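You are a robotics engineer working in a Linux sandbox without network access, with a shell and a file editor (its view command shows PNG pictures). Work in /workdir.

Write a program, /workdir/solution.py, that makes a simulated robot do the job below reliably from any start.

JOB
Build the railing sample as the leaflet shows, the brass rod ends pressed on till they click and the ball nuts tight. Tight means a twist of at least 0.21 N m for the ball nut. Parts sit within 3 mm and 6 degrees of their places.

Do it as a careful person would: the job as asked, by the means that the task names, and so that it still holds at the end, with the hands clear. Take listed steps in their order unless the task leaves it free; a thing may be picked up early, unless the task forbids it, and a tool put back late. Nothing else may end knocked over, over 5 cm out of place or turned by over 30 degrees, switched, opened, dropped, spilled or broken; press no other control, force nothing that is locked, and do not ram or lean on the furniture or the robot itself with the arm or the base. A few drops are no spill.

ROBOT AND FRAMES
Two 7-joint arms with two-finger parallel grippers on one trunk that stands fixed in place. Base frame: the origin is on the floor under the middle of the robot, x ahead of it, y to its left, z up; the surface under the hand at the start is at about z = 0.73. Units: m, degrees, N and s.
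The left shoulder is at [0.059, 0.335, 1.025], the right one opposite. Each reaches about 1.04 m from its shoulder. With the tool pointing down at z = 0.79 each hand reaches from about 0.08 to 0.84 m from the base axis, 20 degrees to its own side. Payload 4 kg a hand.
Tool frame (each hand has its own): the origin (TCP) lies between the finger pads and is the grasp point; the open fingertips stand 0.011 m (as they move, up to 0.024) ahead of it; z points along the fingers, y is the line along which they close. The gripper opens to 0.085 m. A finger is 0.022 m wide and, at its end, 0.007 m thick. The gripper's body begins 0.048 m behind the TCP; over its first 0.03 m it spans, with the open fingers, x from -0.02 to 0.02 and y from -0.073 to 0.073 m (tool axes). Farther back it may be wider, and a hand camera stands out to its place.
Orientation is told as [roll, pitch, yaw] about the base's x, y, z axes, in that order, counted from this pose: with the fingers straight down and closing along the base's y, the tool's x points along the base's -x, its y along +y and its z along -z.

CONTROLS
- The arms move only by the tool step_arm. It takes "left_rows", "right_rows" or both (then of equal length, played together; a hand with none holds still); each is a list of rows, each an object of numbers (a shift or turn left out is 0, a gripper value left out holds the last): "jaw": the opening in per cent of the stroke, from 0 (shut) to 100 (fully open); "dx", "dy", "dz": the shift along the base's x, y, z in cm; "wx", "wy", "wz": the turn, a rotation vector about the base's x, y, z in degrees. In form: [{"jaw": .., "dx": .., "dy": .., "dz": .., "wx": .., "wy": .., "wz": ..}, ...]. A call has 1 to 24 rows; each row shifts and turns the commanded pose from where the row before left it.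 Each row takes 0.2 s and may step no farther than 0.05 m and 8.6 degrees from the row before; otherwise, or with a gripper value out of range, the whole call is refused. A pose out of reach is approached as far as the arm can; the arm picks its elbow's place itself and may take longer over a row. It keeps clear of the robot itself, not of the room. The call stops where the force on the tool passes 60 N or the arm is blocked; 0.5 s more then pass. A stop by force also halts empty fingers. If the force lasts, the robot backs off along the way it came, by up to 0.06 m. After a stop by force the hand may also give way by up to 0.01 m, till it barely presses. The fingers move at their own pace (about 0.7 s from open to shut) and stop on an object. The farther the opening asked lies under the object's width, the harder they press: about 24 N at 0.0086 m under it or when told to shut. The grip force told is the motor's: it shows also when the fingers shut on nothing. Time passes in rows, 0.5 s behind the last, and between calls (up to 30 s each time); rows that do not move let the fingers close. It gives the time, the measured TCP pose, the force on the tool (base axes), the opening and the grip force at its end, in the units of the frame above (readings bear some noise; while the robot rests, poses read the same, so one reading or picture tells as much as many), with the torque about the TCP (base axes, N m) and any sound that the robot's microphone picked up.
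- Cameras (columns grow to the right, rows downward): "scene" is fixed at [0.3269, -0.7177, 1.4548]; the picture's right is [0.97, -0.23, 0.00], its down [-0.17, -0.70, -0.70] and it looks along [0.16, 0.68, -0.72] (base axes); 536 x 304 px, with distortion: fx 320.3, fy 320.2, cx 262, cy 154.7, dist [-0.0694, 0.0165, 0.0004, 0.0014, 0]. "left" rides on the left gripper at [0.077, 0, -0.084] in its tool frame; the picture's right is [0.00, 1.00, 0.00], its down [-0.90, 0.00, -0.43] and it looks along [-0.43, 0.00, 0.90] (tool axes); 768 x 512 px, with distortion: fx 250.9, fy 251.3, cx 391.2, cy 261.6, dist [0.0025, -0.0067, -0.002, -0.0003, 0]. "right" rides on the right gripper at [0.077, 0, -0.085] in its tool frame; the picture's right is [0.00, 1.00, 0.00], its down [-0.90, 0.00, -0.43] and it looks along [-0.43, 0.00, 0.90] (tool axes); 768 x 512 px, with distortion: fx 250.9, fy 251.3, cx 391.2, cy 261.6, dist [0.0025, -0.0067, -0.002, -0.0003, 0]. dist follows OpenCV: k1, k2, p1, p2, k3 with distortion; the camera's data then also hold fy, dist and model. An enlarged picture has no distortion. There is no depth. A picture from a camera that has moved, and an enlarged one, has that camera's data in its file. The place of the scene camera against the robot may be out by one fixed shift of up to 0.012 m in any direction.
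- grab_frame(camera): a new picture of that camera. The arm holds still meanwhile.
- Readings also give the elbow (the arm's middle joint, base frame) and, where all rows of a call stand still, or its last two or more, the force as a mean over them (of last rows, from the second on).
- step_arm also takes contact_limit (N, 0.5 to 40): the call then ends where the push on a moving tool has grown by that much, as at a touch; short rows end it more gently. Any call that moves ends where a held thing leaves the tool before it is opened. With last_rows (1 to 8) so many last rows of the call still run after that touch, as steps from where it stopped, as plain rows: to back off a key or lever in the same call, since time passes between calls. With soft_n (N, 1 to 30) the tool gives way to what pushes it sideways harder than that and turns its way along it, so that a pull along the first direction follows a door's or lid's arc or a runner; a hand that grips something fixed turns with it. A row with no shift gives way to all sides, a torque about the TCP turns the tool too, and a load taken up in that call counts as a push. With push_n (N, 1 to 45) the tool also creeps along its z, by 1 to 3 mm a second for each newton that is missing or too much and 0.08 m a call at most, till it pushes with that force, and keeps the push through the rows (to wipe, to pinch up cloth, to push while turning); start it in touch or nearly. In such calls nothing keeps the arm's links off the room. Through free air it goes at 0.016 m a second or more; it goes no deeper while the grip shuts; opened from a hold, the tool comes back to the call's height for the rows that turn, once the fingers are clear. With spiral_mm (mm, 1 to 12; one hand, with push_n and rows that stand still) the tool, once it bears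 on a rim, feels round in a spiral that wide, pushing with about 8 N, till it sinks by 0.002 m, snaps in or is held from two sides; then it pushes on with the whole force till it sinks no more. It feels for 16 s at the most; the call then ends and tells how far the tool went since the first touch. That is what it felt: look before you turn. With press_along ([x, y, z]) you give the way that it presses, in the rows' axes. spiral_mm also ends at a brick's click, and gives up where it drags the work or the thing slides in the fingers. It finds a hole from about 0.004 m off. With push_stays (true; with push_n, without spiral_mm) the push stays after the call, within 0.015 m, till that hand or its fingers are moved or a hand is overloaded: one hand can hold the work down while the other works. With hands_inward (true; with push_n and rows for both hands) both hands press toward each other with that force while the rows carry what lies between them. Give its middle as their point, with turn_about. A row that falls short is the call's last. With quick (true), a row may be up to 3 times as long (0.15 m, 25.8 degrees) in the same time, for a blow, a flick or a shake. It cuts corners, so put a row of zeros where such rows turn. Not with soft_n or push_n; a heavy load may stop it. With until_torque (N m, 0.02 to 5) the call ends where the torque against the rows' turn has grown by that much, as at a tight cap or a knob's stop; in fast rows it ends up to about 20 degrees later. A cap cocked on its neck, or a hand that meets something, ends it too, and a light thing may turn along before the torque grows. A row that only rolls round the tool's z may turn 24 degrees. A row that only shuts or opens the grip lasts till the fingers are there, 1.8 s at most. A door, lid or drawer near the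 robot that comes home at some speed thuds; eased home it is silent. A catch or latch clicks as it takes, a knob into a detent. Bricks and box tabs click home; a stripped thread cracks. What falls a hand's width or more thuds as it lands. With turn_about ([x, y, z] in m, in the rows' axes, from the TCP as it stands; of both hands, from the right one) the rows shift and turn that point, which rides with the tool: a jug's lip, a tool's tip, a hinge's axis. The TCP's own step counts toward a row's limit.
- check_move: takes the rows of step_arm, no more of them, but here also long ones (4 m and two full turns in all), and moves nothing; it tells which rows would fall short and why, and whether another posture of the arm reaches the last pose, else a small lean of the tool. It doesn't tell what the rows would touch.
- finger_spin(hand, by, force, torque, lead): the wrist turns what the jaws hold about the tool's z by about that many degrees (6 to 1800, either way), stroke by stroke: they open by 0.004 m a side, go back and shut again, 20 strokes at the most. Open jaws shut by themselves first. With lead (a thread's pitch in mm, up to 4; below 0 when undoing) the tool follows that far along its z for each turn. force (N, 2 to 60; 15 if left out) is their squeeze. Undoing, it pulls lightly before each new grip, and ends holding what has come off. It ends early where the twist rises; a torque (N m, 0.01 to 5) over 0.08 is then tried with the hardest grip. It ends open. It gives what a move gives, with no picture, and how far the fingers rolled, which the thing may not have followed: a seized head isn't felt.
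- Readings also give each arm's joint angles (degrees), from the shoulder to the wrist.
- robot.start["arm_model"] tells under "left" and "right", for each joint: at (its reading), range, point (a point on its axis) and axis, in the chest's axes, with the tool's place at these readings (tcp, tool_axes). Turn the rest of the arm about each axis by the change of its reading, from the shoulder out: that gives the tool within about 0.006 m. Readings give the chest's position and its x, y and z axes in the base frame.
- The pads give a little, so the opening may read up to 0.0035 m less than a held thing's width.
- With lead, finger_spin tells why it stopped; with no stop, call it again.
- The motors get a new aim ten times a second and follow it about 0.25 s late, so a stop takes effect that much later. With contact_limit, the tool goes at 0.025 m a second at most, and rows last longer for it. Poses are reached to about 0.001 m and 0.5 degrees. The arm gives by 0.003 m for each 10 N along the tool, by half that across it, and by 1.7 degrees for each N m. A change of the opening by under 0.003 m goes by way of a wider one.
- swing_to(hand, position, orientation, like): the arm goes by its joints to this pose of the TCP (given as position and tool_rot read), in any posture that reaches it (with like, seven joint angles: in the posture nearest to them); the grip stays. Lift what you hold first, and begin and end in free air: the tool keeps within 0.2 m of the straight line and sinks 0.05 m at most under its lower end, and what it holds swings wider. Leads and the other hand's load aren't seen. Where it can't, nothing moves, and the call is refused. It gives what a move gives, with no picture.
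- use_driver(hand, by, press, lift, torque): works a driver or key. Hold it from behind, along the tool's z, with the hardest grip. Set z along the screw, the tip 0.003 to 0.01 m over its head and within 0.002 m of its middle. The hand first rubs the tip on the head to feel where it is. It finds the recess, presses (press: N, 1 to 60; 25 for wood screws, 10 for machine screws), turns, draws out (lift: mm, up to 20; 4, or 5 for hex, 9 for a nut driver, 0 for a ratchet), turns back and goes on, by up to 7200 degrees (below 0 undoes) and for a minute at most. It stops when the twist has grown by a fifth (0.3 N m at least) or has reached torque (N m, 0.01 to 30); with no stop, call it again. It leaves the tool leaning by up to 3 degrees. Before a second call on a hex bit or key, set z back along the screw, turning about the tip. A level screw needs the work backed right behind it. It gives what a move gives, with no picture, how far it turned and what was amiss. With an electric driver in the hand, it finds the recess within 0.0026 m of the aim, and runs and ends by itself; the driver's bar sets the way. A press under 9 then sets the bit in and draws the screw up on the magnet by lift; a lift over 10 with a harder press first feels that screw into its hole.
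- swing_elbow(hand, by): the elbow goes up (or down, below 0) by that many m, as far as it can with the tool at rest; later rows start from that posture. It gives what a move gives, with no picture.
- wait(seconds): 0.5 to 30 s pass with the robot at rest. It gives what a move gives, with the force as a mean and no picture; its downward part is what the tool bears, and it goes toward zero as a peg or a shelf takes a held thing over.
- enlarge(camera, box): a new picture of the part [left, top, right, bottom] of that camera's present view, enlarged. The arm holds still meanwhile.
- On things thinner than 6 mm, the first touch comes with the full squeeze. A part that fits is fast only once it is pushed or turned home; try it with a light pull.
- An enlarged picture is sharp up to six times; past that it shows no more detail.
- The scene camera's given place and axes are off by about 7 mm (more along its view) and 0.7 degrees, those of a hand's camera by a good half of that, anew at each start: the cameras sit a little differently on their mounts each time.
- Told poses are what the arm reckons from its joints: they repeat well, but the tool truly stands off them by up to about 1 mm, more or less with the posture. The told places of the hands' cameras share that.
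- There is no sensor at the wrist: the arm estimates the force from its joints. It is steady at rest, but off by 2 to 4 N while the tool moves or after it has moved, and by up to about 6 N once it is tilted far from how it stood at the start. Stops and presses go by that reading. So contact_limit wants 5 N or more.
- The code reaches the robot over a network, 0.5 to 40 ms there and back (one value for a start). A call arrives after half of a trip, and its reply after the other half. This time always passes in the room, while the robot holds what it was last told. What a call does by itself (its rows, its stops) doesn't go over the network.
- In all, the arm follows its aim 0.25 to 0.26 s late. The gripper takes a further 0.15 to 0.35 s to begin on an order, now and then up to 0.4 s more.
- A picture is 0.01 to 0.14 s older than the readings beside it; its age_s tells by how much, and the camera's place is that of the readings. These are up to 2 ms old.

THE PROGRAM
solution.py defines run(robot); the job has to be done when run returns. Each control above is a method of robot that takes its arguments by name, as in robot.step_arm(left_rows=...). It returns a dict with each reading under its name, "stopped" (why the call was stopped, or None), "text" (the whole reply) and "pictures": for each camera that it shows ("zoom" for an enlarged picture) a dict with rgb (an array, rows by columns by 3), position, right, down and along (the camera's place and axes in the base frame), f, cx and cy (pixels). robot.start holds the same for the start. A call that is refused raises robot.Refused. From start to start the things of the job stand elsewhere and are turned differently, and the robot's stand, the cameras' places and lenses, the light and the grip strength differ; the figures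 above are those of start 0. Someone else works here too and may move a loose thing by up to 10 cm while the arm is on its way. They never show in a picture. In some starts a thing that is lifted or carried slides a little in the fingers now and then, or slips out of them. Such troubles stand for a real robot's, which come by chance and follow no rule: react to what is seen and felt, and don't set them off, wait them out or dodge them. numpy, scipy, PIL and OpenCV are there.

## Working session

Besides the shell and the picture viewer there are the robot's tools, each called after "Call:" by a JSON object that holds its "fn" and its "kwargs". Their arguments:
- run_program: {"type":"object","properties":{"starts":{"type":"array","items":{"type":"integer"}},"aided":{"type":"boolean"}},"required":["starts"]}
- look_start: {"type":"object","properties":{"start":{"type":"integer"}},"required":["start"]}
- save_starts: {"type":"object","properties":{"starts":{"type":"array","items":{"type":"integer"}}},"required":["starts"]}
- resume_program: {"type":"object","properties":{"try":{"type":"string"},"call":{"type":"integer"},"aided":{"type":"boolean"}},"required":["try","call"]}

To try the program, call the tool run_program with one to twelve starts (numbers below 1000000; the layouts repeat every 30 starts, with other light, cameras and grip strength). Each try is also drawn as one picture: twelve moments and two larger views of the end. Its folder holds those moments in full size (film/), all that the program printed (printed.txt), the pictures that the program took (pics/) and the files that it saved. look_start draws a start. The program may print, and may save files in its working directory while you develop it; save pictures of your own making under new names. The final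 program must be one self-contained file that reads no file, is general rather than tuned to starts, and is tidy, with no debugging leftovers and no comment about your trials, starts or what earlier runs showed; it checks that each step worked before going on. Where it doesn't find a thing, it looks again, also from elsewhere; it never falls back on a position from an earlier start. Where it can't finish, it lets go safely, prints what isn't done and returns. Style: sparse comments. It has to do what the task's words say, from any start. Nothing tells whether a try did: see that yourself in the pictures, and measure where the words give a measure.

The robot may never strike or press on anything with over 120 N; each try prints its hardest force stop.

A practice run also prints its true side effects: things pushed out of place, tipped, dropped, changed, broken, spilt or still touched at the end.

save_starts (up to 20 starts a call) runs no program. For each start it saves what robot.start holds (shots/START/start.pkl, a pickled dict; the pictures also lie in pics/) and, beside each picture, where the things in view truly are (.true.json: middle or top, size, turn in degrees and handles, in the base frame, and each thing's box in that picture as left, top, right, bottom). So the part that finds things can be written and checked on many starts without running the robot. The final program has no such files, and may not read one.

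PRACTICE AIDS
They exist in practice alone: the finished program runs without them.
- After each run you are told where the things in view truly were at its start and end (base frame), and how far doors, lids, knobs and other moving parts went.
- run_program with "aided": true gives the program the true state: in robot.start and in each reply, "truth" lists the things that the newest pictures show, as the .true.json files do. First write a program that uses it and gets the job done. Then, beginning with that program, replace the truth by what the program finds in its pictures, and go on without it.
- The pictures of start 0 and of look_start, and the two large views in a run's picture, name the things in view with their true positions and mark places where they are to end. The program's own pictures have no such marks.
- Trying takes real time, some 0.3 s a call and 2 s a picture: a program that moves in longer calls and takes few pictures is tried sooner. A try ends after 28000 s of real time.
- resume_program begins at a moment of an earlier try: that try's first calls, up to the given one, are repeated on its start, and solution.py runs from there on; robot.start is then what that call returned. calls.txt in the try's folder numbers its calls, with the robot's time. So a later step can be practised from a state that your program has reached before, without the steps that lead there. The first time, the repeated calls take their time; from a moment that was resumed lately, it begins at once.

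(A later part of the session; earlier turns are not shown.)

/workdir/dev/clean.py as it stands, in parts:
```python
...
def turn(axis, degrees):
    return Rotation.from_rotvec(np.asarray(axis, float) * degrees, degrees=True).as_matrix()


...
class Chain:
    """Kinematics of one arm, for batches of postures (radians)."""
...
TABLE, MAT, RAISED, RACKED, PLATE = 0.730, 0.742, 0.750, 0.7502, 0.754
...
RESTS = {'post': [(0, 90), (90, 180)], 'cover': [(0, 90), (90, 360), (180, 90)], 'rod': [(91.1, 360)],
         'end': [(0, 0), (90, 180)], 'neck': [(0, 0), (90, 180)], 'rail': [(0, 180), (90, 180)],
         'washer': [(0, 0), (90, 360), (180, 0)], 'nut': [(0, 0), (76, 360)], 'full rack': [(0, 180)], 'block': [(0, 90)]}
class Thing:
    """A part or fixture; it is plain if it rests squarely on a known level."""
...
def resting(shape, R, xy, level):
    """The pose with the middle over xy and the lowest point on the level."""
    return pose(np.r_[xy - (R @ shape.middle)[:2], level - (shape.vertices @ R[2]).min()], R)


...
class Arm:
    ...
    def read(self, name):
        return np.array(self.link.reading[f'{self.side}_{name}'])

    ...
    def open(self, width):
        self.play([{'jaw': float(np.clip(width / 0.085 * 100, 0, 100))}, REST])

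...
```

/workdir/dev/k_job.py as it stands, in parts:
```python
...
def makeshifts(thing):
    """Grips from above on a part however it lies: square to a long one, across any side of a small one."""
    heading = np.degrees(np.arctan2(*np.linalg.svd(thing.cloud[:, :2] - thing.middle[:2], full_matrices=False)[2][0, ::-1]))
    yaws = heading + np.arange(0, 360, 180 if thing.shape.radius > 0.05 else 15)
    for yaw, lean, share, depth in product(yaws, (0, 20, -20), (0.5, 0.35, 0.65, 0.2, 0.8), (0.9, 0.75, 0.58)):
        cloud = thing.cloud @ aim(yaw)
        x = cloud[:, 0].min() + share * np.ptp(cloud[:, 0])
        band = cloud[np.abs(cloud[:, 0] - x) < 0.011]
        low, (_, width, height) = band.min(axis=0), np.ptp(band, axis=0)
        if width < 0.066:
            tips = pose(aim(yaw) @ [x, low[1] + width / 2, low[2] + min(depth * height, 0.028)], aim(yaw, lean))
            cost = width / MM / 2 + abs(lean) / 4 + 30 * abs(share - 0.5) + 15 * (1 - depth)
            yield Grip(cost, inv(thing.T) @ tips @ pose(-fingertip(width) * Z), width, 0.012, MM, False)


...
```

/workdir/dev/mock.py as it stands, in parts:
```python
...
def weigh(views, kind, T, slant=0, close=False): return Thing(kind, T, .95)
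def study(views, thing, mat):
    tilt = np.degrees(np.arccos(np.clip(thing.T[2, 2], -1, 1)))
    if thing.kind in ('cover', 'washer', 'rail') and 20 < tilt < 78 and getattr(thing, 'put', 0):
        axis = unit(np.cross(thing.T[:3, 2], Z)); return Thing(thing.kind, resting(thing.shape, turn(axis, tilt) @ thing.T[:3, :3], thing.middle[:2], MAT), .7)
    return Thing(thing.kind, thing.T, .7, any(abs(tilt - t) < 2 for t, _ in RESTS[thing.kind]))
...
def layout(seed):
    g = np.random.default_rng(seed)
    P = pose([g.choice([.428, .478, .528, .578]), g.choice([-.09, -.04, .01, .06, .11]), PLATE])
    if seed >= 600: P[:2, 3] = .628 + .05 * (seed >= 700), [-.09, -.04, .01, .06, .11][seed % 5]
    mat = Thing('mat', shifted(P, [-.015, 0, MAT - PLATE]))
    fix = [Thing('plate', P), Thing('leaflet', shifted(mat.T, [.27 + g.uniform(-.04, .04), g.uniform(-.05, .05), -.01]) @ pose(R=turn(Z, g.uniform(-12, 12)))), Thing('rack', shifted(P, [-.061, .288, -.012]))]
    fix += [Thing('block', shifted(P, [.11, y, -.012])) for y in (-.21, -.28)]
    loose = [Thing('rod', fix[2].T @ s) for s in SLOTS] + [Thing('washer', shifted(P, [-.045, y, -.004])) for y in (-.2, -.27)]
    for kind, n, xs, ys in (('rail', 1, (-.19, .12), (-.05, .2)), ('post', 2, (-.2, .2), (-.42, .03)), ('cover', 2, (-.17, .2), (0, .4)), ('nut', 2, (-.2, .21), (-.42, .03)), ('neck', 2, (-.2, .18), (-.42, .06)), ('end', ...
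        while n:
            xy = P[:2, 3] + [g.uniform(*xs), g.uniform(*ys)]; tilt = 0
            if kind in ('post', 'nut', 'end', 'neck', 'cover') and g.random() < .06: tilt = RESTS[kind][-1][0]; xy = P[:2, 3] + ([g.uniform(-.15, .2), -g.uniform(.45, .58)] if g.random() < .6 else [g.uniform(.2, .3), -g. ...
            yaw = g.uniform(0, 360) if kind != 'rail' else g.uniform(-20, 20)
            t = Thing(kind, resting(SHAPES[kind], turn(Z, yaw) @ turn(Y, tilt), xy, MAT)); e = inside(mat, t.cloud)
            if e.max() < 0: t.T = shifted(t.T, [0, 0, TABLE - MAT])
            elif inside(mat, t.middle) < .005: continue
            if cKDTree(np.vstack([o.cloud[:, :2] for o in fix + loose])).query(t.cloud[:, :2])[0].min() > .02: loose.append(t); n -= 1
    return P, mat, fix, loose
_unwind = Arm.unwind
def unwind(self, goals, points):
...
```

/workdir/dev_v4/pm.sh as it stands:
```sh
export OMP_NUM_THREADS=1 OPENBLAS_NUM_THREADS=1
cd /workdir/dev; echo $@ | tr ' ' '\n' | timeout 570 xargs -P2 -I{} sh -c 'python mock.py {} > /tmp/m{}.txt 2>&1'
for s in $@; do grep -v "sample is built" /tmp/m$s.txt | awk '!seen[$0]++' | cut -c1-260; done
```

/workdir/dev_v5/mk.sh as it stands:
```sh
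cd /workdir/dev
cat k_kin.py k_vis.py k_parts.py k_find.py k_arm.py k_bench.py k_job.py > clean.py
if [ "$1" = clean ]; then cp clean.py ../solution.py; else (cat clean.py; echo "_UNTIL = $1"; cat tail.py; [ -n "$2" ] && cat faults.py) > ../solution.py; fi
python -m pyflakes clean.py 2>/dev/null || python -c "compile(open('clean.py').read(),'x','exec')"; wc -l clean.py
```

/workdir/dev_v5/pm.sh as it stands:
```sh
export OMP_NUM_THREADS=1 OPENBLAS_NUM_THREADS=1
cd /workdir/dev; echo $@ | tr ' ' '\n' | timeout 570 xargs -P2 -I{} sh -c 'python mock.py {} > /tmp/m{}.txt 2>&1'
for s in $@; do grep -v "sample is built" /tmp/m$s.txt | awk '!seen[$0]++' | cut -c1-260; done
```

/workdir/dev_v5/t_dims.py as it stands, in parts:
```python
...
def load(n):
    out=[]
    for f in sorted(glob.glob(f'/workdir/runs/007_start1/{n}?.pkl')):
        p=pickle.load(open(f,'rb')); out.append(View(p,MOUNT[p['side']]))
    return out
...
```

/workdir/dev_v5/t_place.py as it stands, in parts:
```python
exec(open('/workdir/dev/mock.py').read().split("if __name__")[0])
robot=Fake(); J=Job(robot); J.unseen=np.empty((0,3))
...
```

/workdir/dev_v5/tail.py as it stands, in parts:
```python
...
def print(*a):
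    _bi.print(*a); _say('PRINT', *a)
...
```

```bash
cd /workdir/dev; cat k_find.py; cat tail.py
```

```text
CELL, LIFT = 2 * MM, 0.025 * Z
PARTS = {'post': 2, 'cover': 2, 'rod': 3, 'end': 3, 'neck': 2, 'rail': 1, 'washer': 2, 'nut': 2}
BRASS = ('neck', 'end')
# Ways to rest on a level, the usual one first: a tilt about y, and the turn after which it looks the same from above.
RESTS = {'post': [(0, 90), (90, 180)], 'cover': [(0, 90), (90, 360), (180, 90)], 'rod': [(91.1, 360)],
         'end': [(0, 0), (90, 180)], 'neck': [(0, 0), (90, 180)], 'rail': [(0, 180), (90, 180)],
         'washer': [(0, 0), (90, 360), (180, 0)], 'nut': [(0, 0), (76, 360)], 'full rack': [(0, 180)], 'block': [(0, 90)]}


class Thing:
    """A part or fixture; it is plain if it rests squarely on a known level."""

    def __init__(self, kind, T, score=1.0, plain=True):
        self.kind, self.shape, self.T, self.score, self.plain = kind, SHAPES[kind], T, score, plain
        self.grip, self.width, self.way_out, self.failures = None, None, LIFT, 0

    @property
    def middle(self):
        return apply(self.T, self.shape.middle)

    @property
    def merit(self):
        return self.score + 0.06 * self.plain

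    @property
    def cloud(self):
        return np.vstack([apply(self.T, self.shape.cloud), self.middle])

    def taken_for(self, kind):
        return Thing(kind, self.T @ pose(self.shape.middle - SHAPES[kind].middle))

    def box(self, margin):
        corners = self.shape.corners
        return apply(self.T, corners + margin * np.sign(corners - self.shape.middle))


def about(point, R):
    return pose(point, R) @ pose(-np.asarray(point))


def resting(shape, R, xy, level):
    """The pose with the middle over xy and the lowest point on the level."""
    return pose(np.r_[xy - (R @ shape.middle)[:2], level - (shape.vertices @ R[2]).min()], R)


def inside(thing, points):
    """How far within the edge of the mat or the plate points lie."""
    return (thing.shape.high[:2] - np.abs((points[..., :2] - thing.T[:2, 3]) @ thing.T[:2, :2])).min(axis=-1)


class Ground:
    """The levels on which things lie; slots is where the middle of a rod is that lies on both bars of the rack."""

    def __init__(self, mat, plate):
        self.mat, self.plate, self.slots = mat, plate, None

    def height(self, points):
        return np.select([inside(self.plate, points) > -3 * MM, inside(self.mat, points) > -2 * MM], [PLATE + 2.5 * MM, MAT], TABLE)

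    def carries(self, thing):
        """Whether a pose keeps clear of the levels under it."""
        cloud = thing.cloud
        levels = np.select([inside(self.plate, cloud) > 5 * MM, inside(self.mat, cloud) > 8 * MM], [PLATE, MAT], TABLE)
        return (cloud[:, 2] > levels - 6 * MM).all()

    def bears(self, level, points, margin):
        """Whether a level lies under these points; the table ends with the mat's near edge."""
        ahead = (points[..., :2] - self.mat.middle[:2]) @ self.mat.T[:2, 0] > self.mat.shape.low[0] + 5 * MM
        if level == TABLE:
            return ahead & (inside(self.mat, points) < margin)
        return ahead & (inside({PLATE: self.plate, RACKED: self.slots}.get(level) or self.mat, points) > -margin)


def rests(kind):
    """The tilts, periods and levels at which a kind may rest, the usual one first."""
    stands = {'rod': [(90, 360, RACKED)], 'washer': [(0, 0, RAISED)]}
    return stands.get(kind, []) + [(*rest, level) for rest, level in product(RESTS[kind], (MAT, TABLE, PLATE))]


def twins(kind, T, close=False):
    """Poses that are easily taken for this one."""
    if kind == 'post':
        return [T] if T[2, 2] > 0.7 else [T, T @ about([0, 0, POST_TOP / 2], turn(Y, 180))]
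    if kind == 'full rack':
        return [T, T @ pose(R=turn(Z, 180))]
    flips = kind == 'rod' or close and kind in ('cover', 'washer', 'end')
    return [T, T @ about(SHAPES[kind].middle, turn(Y, 180))] if flips else [T]


def drilled(views, T):
    """A post's pose, turned by a quarter if its cross holes show on the other faces."""
    def vote(view, T):
        eye = apply(inv(T), view.eye) - HOLES[1] * Z
        pixels = (abs(eye[0]) - 0.015) / np.linalg.norm(eye) * 0.011 * view.scale(apply(T, HOLES[1] * Z))
        scores, share = view.agreement(BORES, T, grid((0.6, 0.6), (0.6, 0.6), (0.6, 0.6)) * MM)
        return (scores.max() - 0.12) * share * np.clip((pixels - 1.5) / 6, 0, 1)

    return max((T, T @ pose(R=turn(Z, 90))), key=lambda T: sum(vote(view, T) for view in views))


def colour_fits(views, kind, T):
    """From 0 to 1, how well the colour of its top suits the thing."""
    cloud = apply(T, SHAPES[kind].cloud)
    top = cloud[cloud[:, 2] >= np.percentile(cloud[:, 2], 75) - MM]
    colours = [sample(view.rgb, view.project(top[shown])) for view in views if (shown := view.shows(top)).any()]
    r, _, b = np.vstack(colours + [[90, 90, 90]]).astype(float).T
    warmth = b / (r + 1)
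    if kind in BRASS:
        return min(np.mean((warmth < 0.42)[b < 200]) / 0.2, 1)
    if kind == 'block':
        return min(np.mean((warmth > 0.35) & (warmth < 0.72)) / 0.5, 1)
    return min(np.mean((warmth > 0.68) | (r < 60)) / 0.5, 1)


def weigh(views, kind, T, slant=0, close=False):
    """Fits a guess, which may be tilted by so many degrees, to the pictures that show it and scores it."""
    shape = SHAPES[kind]
    views = [view for view in views if view.shows(apply(T, shape.corners)).any()]
    if not views:
        return Thing(kind, T, 0.0)
    span, reaches = ((7, 1), (2.5, 1.5, 1, 0.7)) if close else ((4.5, 1.5), (4, 2.5, 1.5))
    T = seek(views, shape, [T], grid(span, span, None) * MM, 0.7 * span[1] * MM if close else MM)
    things = []
    for T in twins(kind, T, close):
        T = fit(views, shape, T, pose(apply(T, shape.middle)), (2, 2, 0.15 + slant / 2, 0.1 + slant, 0.1 + slant, 3), reaches)
        T = drilled(views, T) if kind == 'post' else T
        clutter = 0 if close else max(np.mean([view.clutter(shape, T) for view in views]), 0)
        score = (support(views, shape, T) - 0.6 * clutter) * (1 + colour_fits(views, kind, T)) / 2
        things.append(Thing(kind, T, score, not slant))
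    return max(things, key=lambda thing: thing.score + 0.025 * thing.T[2, 2])


def askew(views, thing):
    """The best pose in which a thing is propped up on one side; a long one keeps its low end where it is."""
    shape, cloud = thing.shape, thing.cloud
    tilts = Rotation.from_rotvec(min(0.19, 0.007 / shape.radius) * grid((4, 1), (4, 1), None)).as_matrix()
    poses = [about(cloud[(cloud @ R[2]).argmin()] if shape.radius > 0.05 else thing.middle, R) @ thing.T for R in tilts]
    return weigh(views, thing.kind, seek(views, shape, poses, grid((7.5, 1.5), (7.5, 1.5), (9, 3)) * MM, MM), 6, close=True)


def study(views, thing, ground):
    """Tries all the ways in which a thing may rest where it is."""
    kind, shape, middle = thing.kind, thing.shape, thing.middle
    axis = thing.T[:3, 0 if abs(thing.T[2, 2]) > 0.7 else 2]
    heading, shifts = np.degrees(np.arctan2(axis[1], axis[0])), grid((12, 1.5), (12, 1.5), None) * MM
    square = []
    for tilt, period, level in rests(kind):
        if ground.bears(level, middle, 0.02):
            yaws = heading + np.arange(0, period + 1, 10 if shape.radius < 0.05 else 90)
            poses = [resting(shape, turn(Z, yaw) @ turn(Y, tilt), middle[:2], level) for yaw in yaws]
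            square.append(weigh(views, kind, seek(views, shape, poses, shifts, MM), close=True))
    square.sort(key=lambda guess: -guess.score)
    tipped = [askew(views, guess) for guess in [thing] + square[:2]]
    # A tipped pose that all but matches a square one only takes up the camera's errors.
    for guess, other in product(square, tipped):
        slant = np.linalg.norm(np.cross(guess.T[:3, 2], other.T[:3, 2]))
        if np.linalg.norm(guess.middle - other.middle) < 3 * MM and slant < min(0.1, 2.5 * MM / shape.radius):
            guess.score = max(guess.score, other.score - 0.05)
    return max(filter(ground.carries, square + tipped), key=lambda guess: guess.merit, default=None)


def locate(view, frame, T, reach):
    """The pose of the plate, which may have slid this far; frame holds the shapes that ride on it. None if it doesn't show."""
    step = max(reach / 36, MM)
    turns = np.linspace(-1, 1, 3 + 2 * int(reach / 0.012)) * min(reach / 0.006, 25)
    shifts = grid((reach, step), (reach, step), None)
    poses = [T @ pose(R=turn(Z, angle)) for angle in turns]
    scores = np.array([sum(np.multiply(*view.agreement(shape, U @ local, shifts, 0.7 * step)) for shape, local in frame) for U in poses])
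    best, shift = np.unravel_index(scores.argmax(), scores.shape)
    T, plate = shifted(poses[best], shifts[shift]), SHAPES['plate']
    T = fit([view], plate, T, T, (2, 2, 0.05, 0.01, 0.01, 1), (2 + step / MM, 1.5, 1, 0.7))
    return T if support([view], plate, T) > 0.25 else None


def spot_plate(views):
    """The plate's rough pose, by the red label on it."""
    shape, shifts, best, least = SHAPES['plate'], grid((30, 2), (30, 2), None) * MM, None, 0.1
    for view in views:
        r, g, b = view.rgb.astype(float).transpose(2, 0, 1)
        red = (r > 1.7 * g) & (r > 1.6 * b) & (r > 60) & (b > 0.7 * g)
        _, _, stats, centres = cv2.connectedComponentsWithStats(red.astype(np.uint8))
        for spot in view.on_level(centres[1:][stats[1:, 4] > 25], PLATE) + 0.025 * X:
            if 0.2 < spot[0] < 0.8 and abs(spot[1]) < 0.5:
                scores = np.multiply(*view.agreement(shape, pose(spot), shifts, 1.5 * MM))
                if scores.max() > least:
                    best, least = pose(spot + shifts[scores.argmax()]), scores.max()
    return best


def calibrate(views, fingers, tool, plate):
    """A camera's error of mounting and the plate's pose, from pictures of the plate and of the open fingers."""
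    shape, shifts = SHAPES['plate'], grid((24, 1.5), (24, 1.5), None) * MM
    turned = [plate @ pose(R=turn(Z, yaw)) for yaw in range(-9, 10, 3)]
    seen = np.median([seek([view], shape, turned, shifts, MM) for view in views], axis=0)
    plate = pose(seen[:3, 3], turn(Z, np.degrees(np.arctan2(seen[1, 0], seen[0, 0]))))
    sigma = np.r_[4 * MM, 4 * MM, 7 * MM, [0.007] * 3, 5 * MM, 5 * MM, 0.5 * MM, 1e-3, 1e-3, 0.03]
    mount, far = np.eye(4), [(view, shape) for view in views]
    for sights, reaches in ((far, (8, 6, 5, 4, 3, 2, 1.5)), (far + [(fingers, OPEN_PADS)], (2.5, 2, 1.5, 1, 0.8))):
        for view, _ in sights:
            view.T = view.told @ mount

        def model(x):
            return [view.T @ inv(view.T @ nudge(x)) @ (tool if view is fingers else plate @ nudge(x[6:])) for view, _ in sights]

        x, quality = adjust(sights, model, sigma, np.multiply(reaches, MM))
        mount, plate = mount @ nudge(x), plate @ nudge(x[6:])
    for view in views:
        view.T = view.told @ mount
    return mount, plate, quality


class Chart:
    """Pictures laid on a level of the bench, as seen from straight above."""

    def __init__(self, views, ground, low, high):
        self.views, self.ground, self.low = [view.ignoring(bodies=view.hands) for view in views], ground, np.asarray(low)
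        self.size = tuple(((high - self.low) / CELL).round().astype(int).tolist())
        self.places = self.low + np.dstack(np.meshgrid(*map(np.arange, self.size))) * CELL
        self.free = np.ones(self.size[::-1], np.uint8)
        blurs = [(0.4 * CELL * view.f / (view.eye[2] - MAT)) ** 2 - 1 for view in views]
        self.tones = [cv2.GaussianBlur(view.tone, (0, 0), np.sqrt(blur)) if blur > 0.5 else view.tone for view, blur in zip(views, blurs)]

    def explain(self, thing):
        """Takes a thing that is known out of the search."""
        for view in self.views:
            view.blockers = view.blockers + [(thing.shape, thing.T)]
        for solid in thing.shape.solids:
            footprint = apply(thing.T, solid)[:, None, :2] + ring(4 * MM, 0, 8)[:, :2]
            blank(self.free, (footprint.reshape(-1, 2) - self.low) / CELL)

    def vacant(self, thing):
        u, v = np.clip((thing.middle[:2] - self.low) / CELL, 0, np.array(self.size) - 1).astype(int)
        return self.free[v, u]

    def edges(self, z):
        total, weight = 0.0, 0.6
        for view, tone in zip(self.views, self.tones):
            H = inv(view.T)[:3] @ [[CELL, 0, self.low[0]], [0, CELL, self.low[1]], [0, 0, z], [0, 0, 1]]
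            H[:2] = view.f * H[:2] + np.outer(view.centre, H[2])
            shown, tone = (cv2.warpPerspective(image, H, self.size, flags=cv2.INTER_LINEAR | cv2.WARP_INVERSE_MAP)
                           for image in (view.open, tone))
            total, weight = total + directions(tone, 10 * view.grain) * shown[..., None], weight + shown[..., None]
        field = total / weight * self.free[..., None]
        return field - cv2.blur(field, (11, 11))

    def guesses(self, shape, tilt, period, level, count):
        """The poses at which the outline from above best meets the edges."""
        borne = self.ground.bears(level, self.places, 0.01) & (self.free > 0)
        if borne.sum() < 2000:
            return []
        T = resting(shape, tilt, np.zeros(2), level)
        points, tangents = shape.contour(apply(inv(T), [0, 0, level + 0.6]), 400)
        points, normals = apply(T, points), np.cross(tangents @ tilt.T, Z)
        half = int(np.linalg.norm(points[:, :2], axis=1).max() / CELL) + 2
        field = np.pad(self.edges(np.median(points[:, 2])), ((half, half), (half, half), (0, 0)))
        best, which = np.zeros(self.size[::-1], np.float32), np.zeros(self.size[::-1])
        for yaw in np.linspace(0, period, 1 + int(np.radians(period) * half / 2.2), endpoint=False):
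            R, template = turn(Z, yaw)[:2].T, np.zeros((2 * half + 1, 2 * half + 1, 2), np.float32)
            u, v = (half + points @ R / CELL).round().astype(int).T
            np.add.at(template, (v, u), pattern(normals @ R))
            score = cv2.matchTemplate(field, template, cv2.TM_CCORR)
            which[score > best], best = yaw, np.maximum(score, best)
        peaks = (best == ndimage.maximum_filter(best, 9)) & (best > 0.05) & borne
        order = np.argsort(-best[peaks])[:count]
        return [resting(shape, turn(Z, yaw) @ tilt, xy, level) for xy, yaw in zip(self.places[peaks][order], which[peaks][order])]

    def search(self, wanted, known):
        """Finds so many things of each kind: first the plain ones, then the faint ones and those that rest oddly."""
        found = []
        for thing in known:
            self.explain(thing)
        for ways, enough in ((1, 0.62), (1, 0.44), (None, 0.4), (None, 0.2)):
            candidates = []
            for kind, count in wanted.items():
                missing = count - sum(thing.kind == kind for thing in found)
                for tilt, period, level in rests(kind)[:ways] if missing else ():
                    guesses = self.guesses(SHAPES[kind], turn(Y, tilt), period, level, missing + 4)
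                    candidates += [weigh(self.views, kind, T, 0 if ways else 5) for T in guesses]
            for thing in sorted(candidates, key=lambda thing: -thing.score):
                room = sum(other.kind == thing.kind for other in found) < wanted[thing.kind]
                if thing.score > enough and room and self.vacant(thing):
                    found.append(thing)
                    self.explain(thing)
        return found


def furnish(views, plate):
    """The mat and the leaflet behind it."""
    shape = SHAPES['mat']
    mat = seek(views, shape, [plate @ pose([0, 0, MAT - PLATE], turn(Z, yaw)) for yaw in np.arange(-4, 4.1)],
               grid((80, 4), (80, 4), None) * MM, 3 * MM)
    mat = fit(views, shape, mat, mat, (5, 5, 0.1, 0.01, 0.01, 1), (6, 3))
    behind = [mat @ pose([shape.high[0] + 0.07, 0, TABLE - MAT + 2 * MM], turn(Z, yaw)) for yaw in range(-24, 25, 2)]
    leaflet = seek(views, SHAPES['leaflet'], behind, grid((68, 4), (140, 4), None) * MM, 3 * MM)
    return Thing('mat', mat), Thing('leaflet', fit(views, SHAPES['leaflet'], leaflet, leaflet, (5, 8, 1, 0.2, 2, 2), (8, 5, 3, 2)))


# ---- development tail ----
import pickle as _pk, time as _tm, traceback as _tb, builtins as _bi
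_LOG, _PH, _ST = [], [], {}
_f = open('log.txt', 'w')
_NAME = {'post': 'square post', 'rail': 'handrail', 'rod': 'cross rod', 'cover': 'square cover', 'washer': 'stepped washer', 'nut': 'ball nut', 'neck': 'brass neck', 'end': 'brass rod end'}
np.set_printoptions(precision=1, suppress=True, linewidth=200)
def _say(*a):
    J = _ST.get('job')
    _bi.print(f"{J.link.reading['t']:6.0f} c{_ST.get('calls', 0)} p{len(_PH)}" if J else '', *a, file=_f, flush=True)
def print(*a):
    _bi.print(*a); _say('PRINT', *a)
def _err(kind, T):
    same = [u for u in _ST.get('truth', []) if u['name'] == _NAME.get(kind)]
    if not same: return ''
    c = apply(T, SHAPES[kind].middle); u = min(same, key=lambda u: np.linalg.norm(c - u['centre']))
    return f"err {(c - u['centre']) / MM} tilt {np.degrees(np.arccos(np.clip(T[2, 2], -1, 1))):.0f}/{u['tilt']}"
def _snap(J): return [(t.kind, t.T.copy()) for t in J.things]
def _wrap(owner, name, after):
    old = getattr(owner, name) if not isinstance(owner, dict) else owner[name]
    def new(*a, **k):
        pre = after(None, *a, **k) if after.__code__.co_varnames[0] == 'both' else None
        r = old(*a, **k)
        after((pre, r) if after.__code__.co_varnames[0] == 'both' else r, *a, **k)
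        return r
    owner.__setitem__(name, new) if isinstance(owner, dict) else setattr(owner, name, new)
def _call(r, link, control, **k):
    _ST['calls'] = _ST.get('calls', 0) + 1
    if r.get('truth'): _ST['truth'] = r['truth']
    for _s in ('left', 'right'):
        if any(row.get('jaw') == 0 for row in k.get(_s + '_rows', [])): _say(f"  shut {_s} {r[_s + '_opening'] / MM:.1f} {r[_s + '_grasp_force']}")
    extra = [l[:170] for l in r['text'].split('\n') if l.startswith(('heard', 'stopped')) and 'changed by as much' not in l or 'first touch' in l]
    if extra: _say('  reply', extra)
_wrap(Link, 'call', _call)
def _photo(v, arm, points):
    v.n = len(_PH); _PH.append(dict(side=arm.side, T=arm.T, op=float(arm.read('opening')), mount=arm.mount, told=v.told, f=v.f, centre=v.centre, truth=_ST.get('truth'), things=_snap(_ST['job']), call=_ST['calls']))
_wrap(Arm, 'photo', _photo)
def _weigh(r, views, kind, T, slant=0, close=False):
    if close and not _ST.get('study') and hasattr(views[0], 'n'):
        _say('  weigh', kind, [v.n for v in views], f'{r.score:.2f} moved', (r.middle - apply(T, r.shape.middle)) / MM, _err(kind, r.T))
        _LOG.append(('weigh', [v.n for v in views], kind, T, slant, r.T, r.score))
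_wrap(globals(), 'weigh', _weigh)
def _study(both, views, thing, mat):
    _ST['study'] = both is None
    if both and both[1]:
        r = both[1]; _say('  study', thing.kind, [v.n for v in views], f'{r.score:.2f}', r.plain, _err(r.kind, r.T)); _LOG.append(('study', [v.n for v in views], thing.kind, thing.T, mat.plate.T, r.T, r.score))
_wrap(globals(), 'study', _study)
def _regrip(r, view, tool, thing):
    d = r @ inv(thing.grip); c = thing.shape.middle
    _say('  regrip', thing.kind, view.n, 'shift', (apply(r, c) - apply(thing.grip, c)) / MM, 'turn', np.degrees(rotvec(d[:3, :3])), f'sup {support([view], thing.shape, tool @ thing.grip):.2f}>{support([view], thing.shape, tool @ r):.2f}', _err(thing.kind, tool @ r))
    _LOG.append(('regrip', [view.n], thing.kind, thing.grip, tool, r))
_wrap(globals(), 'regrip', _regrip)
def _gauge(both, J, arm, *a):
    if both is None: return J.plate.T.copy()
    old, v = both
    _say('  gauge', arm.side, v.n, 'moved', (J.plate.T - old)[:2, 3] / MM, f'yaw {np.degrees(J.plate.T[1, 0]):.2f} sup {support([v.among(J.others(J.plate))], J.plate.shape, J.plate.T):.2f}',
         *[f"top {(apply(t.T, [0, 0, .15]) - apply(J.place(*k), [0, 0, .15]))[:2] / MM}" for k, t in J.built.items() if k[0] == 'post'])
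    _LOG.append(('gauge', [v.n], old, J.plate.T))
_wrap(Bench, 'gauge', _gauge)
_wrap(Bench, 'shown', lambda r, J, view, guesses: _say('  shown', guesses[0].kind, view.n, f'{r.max():.2f} #{r.argmax()} at {np.degrees(np.arctan2(*(view.eye - J.plate.T[:3, 3] - 0.1 * Z)[[0, 2]])):.0f}', _err(guesses[0].kind, guesses[r.argmax()].T)))
_wrap(Job, 'perched', lambda r, J, kind, index, views: _say('  perched', r and (round(r.score, 2), _err(kind, r.T))))
_wrap(Job, 'advance', lambda r, J, arm, T, way, *a, **k: _say('  advance', r, f'gap {(T[:3, 3] - arm.T[:3, 3]) @ way / MM:.1f} off', (arm.T - T)[:3, 3] / MM, 'F', arm.read('wrist_force'), 'stop' * bool(J.link.reading['stopped'])))
_wrap(Job, 'twist', lambda r, J, arm: _say(f'  twist {r:.2f}'))
_wrap(Job, 'squeeze', lambda r, J, way, d: _say(f'  squeeze {d / MM:.0f} gap {(J.left.T - J.right.T)[1, 3] / MM:.1f}', J.left.read('wrist_force')[1], J.right.read('wrist_force')[1]))
_wrap(Job, 'plan', lambda r, J, arm, thing, course, choices: _say('  plan', arm.side, thing.kind, f'aside {np.degrees(np.arccos(np.clip(course[0][0][2, 2], -1, 1))):.0f}' if course[0] and not course[2] else '', thing.middle / MM, r and (round(r.cost), round(float(np.degrees(np.arccos(np.clip(-r.grip.T[2, 2], -1, 1))))), len(r.options), round((r.grip.width + r.grip.gap) / MM), r.grip.proper)))
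_wrap(Bench, 'hunt', lambda r, J, kind: _say('  hunt', kind, [(t.kind, round(t.score, 2), _err(t.kind, t.T)) for t in J.loose if t.kind == kind]))
_wrap(Bench, 'tune', lambda r, J, arm, plate: _say('  tune', arm.side, arm.mount[:3, 3] / MM, r[0] is not None and r[0][:3, 3] / MM, bool(r[1])))
_wrap(Bench, 'explore', lambda r, J: _say('  found', ' '.join(f'{t.kind}{t.score:.2f}' + '~' * (not t.plain) for t in J.loose), 'lacking', J.lacking()))
_wrap(Job, 'push_rod', lambda r, J, index, out=0: _say(f'  push_rod from {out / MM:.0f} to {r / MM:.1f}'))
_wrap(Job, 'thread', lambda r, J, index: _say('  threaded'))
_wrap(Job, 'trace', lambda r, J, kind, index: _say('  traced', (kind, index) in J.built, kind in J.missed))
_wrap(Arm, 'unwind', lambda r, arm, *a: _say('  UNWIND', arm.side))
def _install(both, J, kind, index):
    if both is None:
        _say('INSTALL', kind, index, f'cpu {_tm.process_time():.0f}')
        if (kind, index) == _UNTIL: raise KeyboardInterrupt
    else: _pk.dump(dict(log=_LOG, photos=_PH, mat=J.mat.T), open('log.pkl', 'wb'))
_wrap(Job, 'install', _install)
_wrap(Job, '__init__', lambda r, J, robot: _ST.update(job=J))
_run = run
def run(robot):
    try: _run(robot)
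    except KeyboardInterrupt: pass
    except Exception: _say(_tb.format_exc()); _bi.print(_tb.format_exc()[-600:])
    _say(f'END cpu {_tm.process_time():.0f}'); _pk.dump(dict(log=_LOG, photos=_PH, mat=_ST['job'].mat.T), open('log.pkl', 'wb'))
```

```bash
cd /workdir; python - <<'E'
p='/workdir/dev/mock.py'; s=open(p).read()
s=s.replace("    return P, mat, fix, loose\n", """    if os.environ.get('FAR'):
        kind = os.environ['FAR']; t = [t for t in loose if t.kind == kind][0]
        t.T = resting(t.shape, turn(Z, g.uniform(0, 360)) @ turn(Y, RESTS[kind][-1][0] * (seed % 2)), P[:2, 3] + [.246 + g.uniform(0, .04), -.33 + g.uniform(-.08, .03)], TABLE)
    return P, mat, fix, loose
""")
open(p,'w').write(s)
E
FAR=end sh dev/pm.sh 612 617 610 615; FAR=nut sh dev/pm.sh 620 625; sh dev/pm.sh 700 702 704 706
```

```text
612 [0.628 0.01 ] t 1151 calls 525 pics 140 cpu 45 ['cover cost 19', 'restage cover [ 0.22 -0.28 -0.02] t-1.0>0.3', 'restage cover [-0.14 -0.32  0.01] t0.3>1.0', 'rod [-43, -37]', 'rod [-43, -37]', 'rod [-43, -37]']
   stuck end [ 0.282 -0.373 -0.014] t0.0 [('neck', 32)] [2, 2]
end 3: there is no way to grip the end
end 3: the end turned out to be another part
end 3: no end was found
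end 3 could not be fitted
not done: end 3, neck 1, neck 2, rail 1, washer 1, washer 2, nut 1, nut 2
617 [0.628 0.01 ] t 610 calls 253 pics 79 cpu 29 ['rod [-43, -37]', 'rod [-43, -37]', 'rod [-43, -37]']
   UNWIND right None ['pick', 'pick'] q [ -51.   89. -115.   59.  108.  103.  146.] from [ 0.65 -0.66  0.86] to [ 0.63 -0.64  0.81] 1 joints elbow [1, 1, 1, 1, 1]
   swing right
610 [ 0.628 -0.09 ] t 1072 calls 499 pics 128 cpu 53 ['cover cost 13', 'end [-44, -37]', 'end [-43, -37]', 'end [-43, -37]', 'neck cost 9', 'nut cost 9', 'restage nut [ 0.17 -0.22  0.01] t1.0>1.0']
end 3: the end turned out to be another part
end 3: no end was found
end 3 could not be fitted
not done: end 3, neck 1, neck 2, rail 1, washer 1, washer 2, nut 1, nut 2
615 [ 0.628 -0.09 ] t 693 calls 297 pics 95 cpu 42 ['cover cost 12', 'restage cover [-0.06 -0.56 -0.02] t-1.0>0.3', 'cover cost 22', 'restage cover [ 0.03 -0.24  0.01] t0.3>1.0', 'end cost 33', 'restage end [ 0.26 -0.39 -0.01] t0.0>0.0']
620 [ 0.628 -0.09 ] t 1052 calls 497 pics 128 cpu 43 ['rail cost 12', 'nut cost 9', 'restage nut [ 0.26 -0.4  -0.  ] t1.0>1.0']
   elbow right
625 [ 0.628 -0.09 ] t 1168 calls 551 pics 149 cpu 73 ['cover cost 12', 'restage cover [-0.03 -0.53 -0.02] t-1.0>0.3', 'restage cover [-0.14 -0.14  0.01] t0.3>1.0', 'nut cost 9', 'nut cost 39', 'restage nut [ 0.26 -0.39 -0.01] t0.2>0.2', 'restage nut [-0.12 -0.
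   stuck post [ 0.203 -0.431 -0.009] t0.0 [('cover', 80)] [8, 8]
post 2: there is no way to grip the post
post 2 could not be fitted
not done: post 2, cover 1, cover 2, rod 1, rod 2, rod 3, end 1, end 2, end 3, neck 1, neck 2, rail 1, washer 1, washer 2, nut 1, nut 2
700 [ 0.678 -0.09 ] t 318 calls 107 pics 56 cpu 68 []
   UNWIND right None ['pick', 'pick'] q [-35.  47. -47.  72.  44.  77.  76.] from [ 0.6  -0.49  0.94] to [ 0.59 -0.52  0.81] 1 joints elbow [0, 1, 0, 0, 1]
   swing right
nut 1: the place of the nut cannot be reached
nut 1 could not be fitted
not done: nut 1, nut 2
702 [0.678 0.01 ] t 813 calls 350 pics 109 cpu 37 ['neck cost 18', 'rail cost 12']
end 3: the end turned out to be another part
end 3: no end was found
end 3 could not be fitted
not done: end 3, neck 1, neck 2, rail 1, washer 1, washer 2, nut 1, nut 2
704 [0.678 0.11 ] t 628 calls 268 pics 83 cpu 30 ['end [-44, -37]', 'end [-44, -37]', 'end cost 13', 'restage end [ 0.04 -0.49 -0.01] t0.0>0.0']
end 3: the end turned out to be another part
end 3: no end was found
end 3 could not be fitted
not done: end 3, neck 1, neck 2, rail 1, washer 1, washer 2, nut 1, nut 2
706 [ 0.678 -0.04 ] t 730 calls 307 pics 97 cpu 38 ['cover cost 14', 'restage cover [ 0.25 -0.3  -0.02] t-1.0>0.3', 'restage cover [-0.14 -0.34  0.01] t0.3>1.0', 'end cost 19', 'restage end [ 0.06 -0.49 -0.01] t0.0>0.0']
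```

```bash
cd /workdir; ls runs | tail -30; ls runs/029_start19; ls shots; python - <<'E'
import pickle,glob,numpy as np
exec(open('dev/clean.py').read())
S=pickle.load(open('shots/0/start.pkl','rb')); c=Chain(S,'right'); print(c.upper,c.fore,c.hand,c.shoulder)
for k in range(10,20):
    d=pickle.load(open(f'runs/029_start{k}/log.pkl','rb'))
    tr={}
    ph=d['photos']
    P=d['mat'][:2,3]+[.015,0]
    out=[]
    for p in ph[:20]:
        for u in p['truth'] or []:
            ce=np.array(u['centre']); r=min(np.linalg.norm(ce[:2]-[.059,s*.335]) for s in (1,-1))
            if r>.7 or ce[2]<.743: tr[(u['name'],)+tuple(ce.round(2))]=(round(r,2),u['tilt'])
    print(k,P.round(3),[(a[0],*map(float,a[1:]),float(b[0]),b[1]) for a,b in tr.items()])
E
```

```text
025_start2
025_start4
025_start5
025_start6
025_start7
025_start8
026_start30
026_start32
026_start33
026_start38
026_start39
026_start6
027_start60
027_start62
027_start63
027_start66
027_start68
027_start69
028_start66
029_start10
029_start11
029_start12
029_start13
029_start14
029_start15
029_start16
029_start17
029_start18
029_start19
030_start10
calls.txt
film
film.png
log.pkl
log.txt
pics
printed.txt
solution.py
0
1
2
3
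4
5
6
7
8
9
0.4207687830930078 0.3143228384615959 0.3095010894273167 [ 0.06012512 -0.33546673  1.0247    ]
10 [0.478 0.01 ] []
11 [0.579 0.06 ] [('brass neck', 0.78, -0.22, 0.74, 0.73, 0)]
12 [0.529 0.01 ] []
13 [0.628 0.06 ] [('square cover', 0.78, 0.35, 0.75, 0.72, 0), ('square cover', 0.78, 0.17, 0.75, 0.74, 0)]
14 [0.578 0.009] [('square cover', 0.7, 0.03, 0.75, 0.71, 0), ('ball nut', 0.76, -0.27, 0.76, 0.7, 0)]
15 [ 0.579 -0.039] []
16 [0.478 0.06 ] []
17 [0.478 0.06 ] []
18 [0.478 0.01 ] []
19 [0.628 0.01 ] [('square cover', 0.74, 0.04, 0.75, 0.74, 0)]
```

```bash
cd /workdir; python - <<'E'
import pickle,glob,numpy as np
d=pickle.load(open(f'runs/029_start19/log.pkl','rb'))
seen=set()
for i,p in enumerate(d['photos']):
    for u in p['truth'] or []:
        if 'brass' in u['name']:
            k=(u['name'],)+tuple(np.round(u['centre'],2).tolist())+(u['tilt'],)
            if k not in seen: seen.add(k); print(i,k)
E
grep -n 'found\|PRINT' runs/029_start19/log.txt | head -20 | cut -c1-220; ls runs/030_start10; cat runs/030_start10/printed.txt | head; cat runs/030_start10/log.txt | head -20
```

```text
0 ('brass neck', 0.49, -0.42, 0.75, 0)
0 ('brass neck', 0.5, -0.33, 0.75, 0)
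0 ('brass rod end', 0.45, -0.37, 0.75, 0)
0 ('brass rod end', 0.42, -0.3, 0.75, 0)
58 ('brass rod end', 0.63, -0.13, 0.81, 94)
59 ('brass rod end', 0.63, -0.1, 0.81, 90)
65 ('brass rod end', 0.63, -0.13, 0.84, 90)
66 ('brass rod end', 0.63, -0.1, 0.84, 90)
78 ('brass neck', 0.59, -0.34, 0.77, 57)
79 ('brass neck', 0.59, -0.34, 0.75, 0)
86 ('brass neck', 0.59, -0.35, 0.77, 58)
87 ('brass neck', 0.59, -0.36, 0.75, 0)
94 ('brass neck', 0.6, -0.34, 0.78, 64)
95 ('brass neck', 0.59, -0.35, 0.76, 90)
102 ('brass neck', 0.59, -0.35, 0.75, 90)
4:    81 c44 p18   found rail0.82 neck0.78 end0.70 cover0.67 cover0.65 end0.63 post0.61 end0.60 washer0.60 nut0.55 rod0.53 rod0.53 rod0.53 post0.53 washer0.52 nut0.52 neck0.52~ lacking {}
203:   964 c433 p102 PRINT end 3: the fingers missed the end
206:   978 c442 p105 PRINT end 3: the end is not where it seemed to be
210:  1011 c456 p111 PRINT end 3: the end is not where it seemed to be
225:  1102 c497 p123 PRINT end 3: the fingers missed the end
230:  1132 c512 p129 PRINT end 3: the end is not where it seemed to be
240:  1202 c541 p139 PRINT end 3: the fingers missed the end
249:  1258 c567 p146 PRINT end 3: the fingers missed the end
258:  1312 c591 p153 PRINT end 3: the fingers missed the end
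267:  1362 c614 p160 PRINT end 3: the fingers missed the end
273:  1409 c637 p169 PRINT end 3: the end is not where it seemed to be
277:  1447 c653 p175 PRINT end 3: the end is not where it seemed to be
281:  1482 c669 p181 PRINT end 3: the end is not where it seemed to be
282:  1482 c669 p181 PRINT end 3 could not be fitted
283:  1495 c672 p181 PRINT not done: end 3, neck 1, neck 2, rail 1, washer 1, washer 2, nut 1, nut 2
calls.txt
film
film.png
printed.txt
solution.py
state.pkl
left [40.1, 46.1, 124.7, 87.1, 138.6, -116.2, -168.1] [0.3897, 0.4156, 1.1392] [0.0, 0.2, -118.3] [0.3051, 0.144, 1.313]
right [-30.9, 0.3, 15.5, 96.1, 0.1, 83.6, 136.6] [0.2799, -0.5598, 1.101] [-0.2, -0.2, -89.8] [0.061, -0.3369, 1.4459]
['stopped', 'text', 't', 'left_position', 'left_tool_rot', 'left_wrist_force', 'left_mean force', 'left_wrist_torque', 'left_opening', 'left_grasp_force', 'left_joint angles', 'left_elbow', 'right_position', 'right_tool_rot', 'right_wrist_force', 'right_mean force', 'right_wrist_torque', 'right_opening', 'right_grasp_force', 'right_joint angles', 'right_elbow', "left joints allow a turn about the tool's z of", 'chest position', 'chest axes', 'pictures', 'arm_model']cat: runs/030_start10/log.txt: No such file or directory
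```

View /workdir/runs/029_start19/film.png

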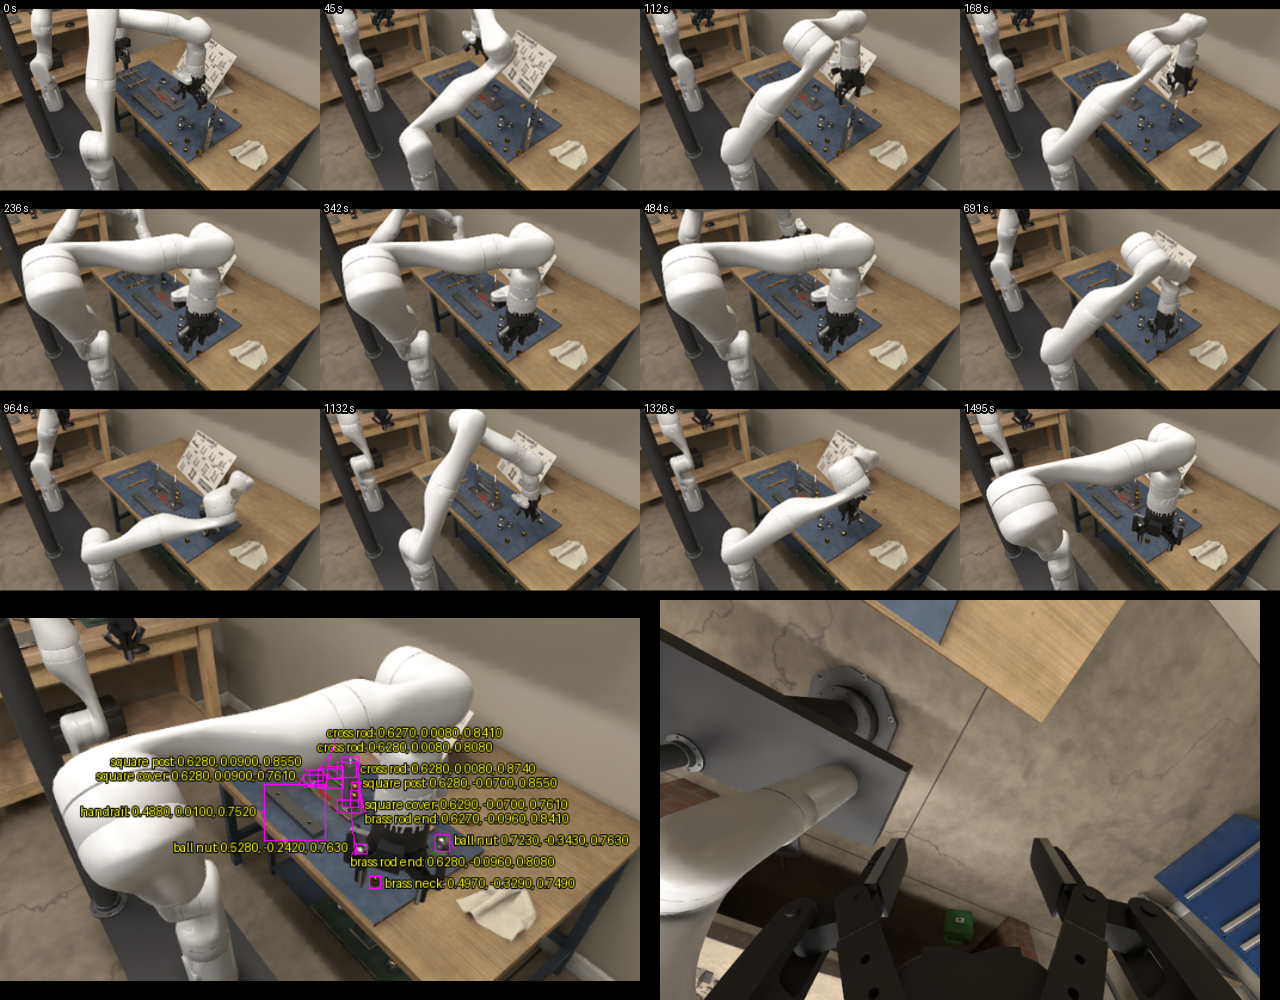

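```bash
cd /workdir; python - <<'E'
p='/workdir/dev/mock.py'; s=open(p).read()
s=s.replace("def study(views, thing, mat):\n", """_tf = Thing.taken_for
def taken_for(self, kind):
    t = _tf(self, kind); t.wrong = kind != self.kind; t.put = getattr(self, 'put', 0); return t
Thing.taken_for = taken_for
def study(views, thing, mat):
    if thing.wrong: return None
""")
open(p,'w').write(s)
p='/workdir/dev/k_job.py'; s=open(p).read()
s=s.replace("product(yaws, (0, 20, -20), (0.5,","product(yaws, (0, 20, -20, 40, -40), (0.5,")
open(p,'w').write(s)
E
sh dev/mk.sh None; FAR=end sh dev/pm.sh 612 617 615 619;  FAR=neck sh dev/pm.sh 631 633;  FAR=cover sh dev/pm.sh 641 643
```

```text
1966 clean.py
612 [0.628 0.01 ] t 1122 calls 511 pics 135 cpu 47 ['cover cost 19', 'restage cover [ 0.22 -0.28 -0.02] t-1.0>0.3', 'rod [-43, -37]', 'rod [-43, -37]', 'rod [-43, -37]']
617 [0.628 0.01 ] t 1143 calls 522 pics 136 cpu 76 ['rod [-43, -37]', 'rod [-43, -37]', 'rod [-43, -37]', 'end cost 30', 'restage end [ 0.28 -0.37 -0.01] t0.0>0.0', 'neck cost 76', 'restage neck [ 0.3  -0.34 -0.01] t0.0>1.0']
615 [ 0.628 -0.09 ] t 1101 calls 525 pics 142 cpu 67 ['cover cost 12', 'restage cover [-0.06 -0.56 -0.02] t-1.0>0.3', 'end cost 31', 'restage end [ 0.26 -0.39 -0.01] t0.0>0.0', 'nut cost 9', 'restage nut [ 0.21 -0.33 -0.  ] t1.0>1.0']
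619 [0.628 0.11 ] t 1177 calls 554 pics 149 cpu 71 ['cover cost 12', 'restage cover [ 0.05 -0.52 -0.02] t-1.0>0.3', 'rod [-43, -37]', 'rod [-43, -37]', 'rod [-43, -37]', 'end cost 28', 'restage end [ 0.27 -0.38 -0.01] t0.0>0.0', 'neck cost 9', 'restage nut [ 0
   stuck cover [ 0.242 -0.316 -0.017] t-1.0 [('neck', 66)] [4, 4]
cover 2: there is no way to grip the cover
cover 2 could not be fitted
not done: cover 2, rod 1, rod 2, rod 3, end 1, end 2, end 3, neck 1, neck 2, rail 1, washer 1, washer 2, nut 1, nut 2
631 [ 0.628 -0.04 ] t 367 calls 137 pics 70 cpu 400 []
633 [0.628 0.06 ] t 1089 calls 503 pics 130 cpu 52 ['rod [-43, -37]', 'rod [-43, -37]', 'neck cost 9', 'restage nut [-0.18 -0.4   0.01] t1.0>1.0']
Still running in the background as job /tmp/bash_jobs.1000/8708f801ea13 (pid 10463).
```

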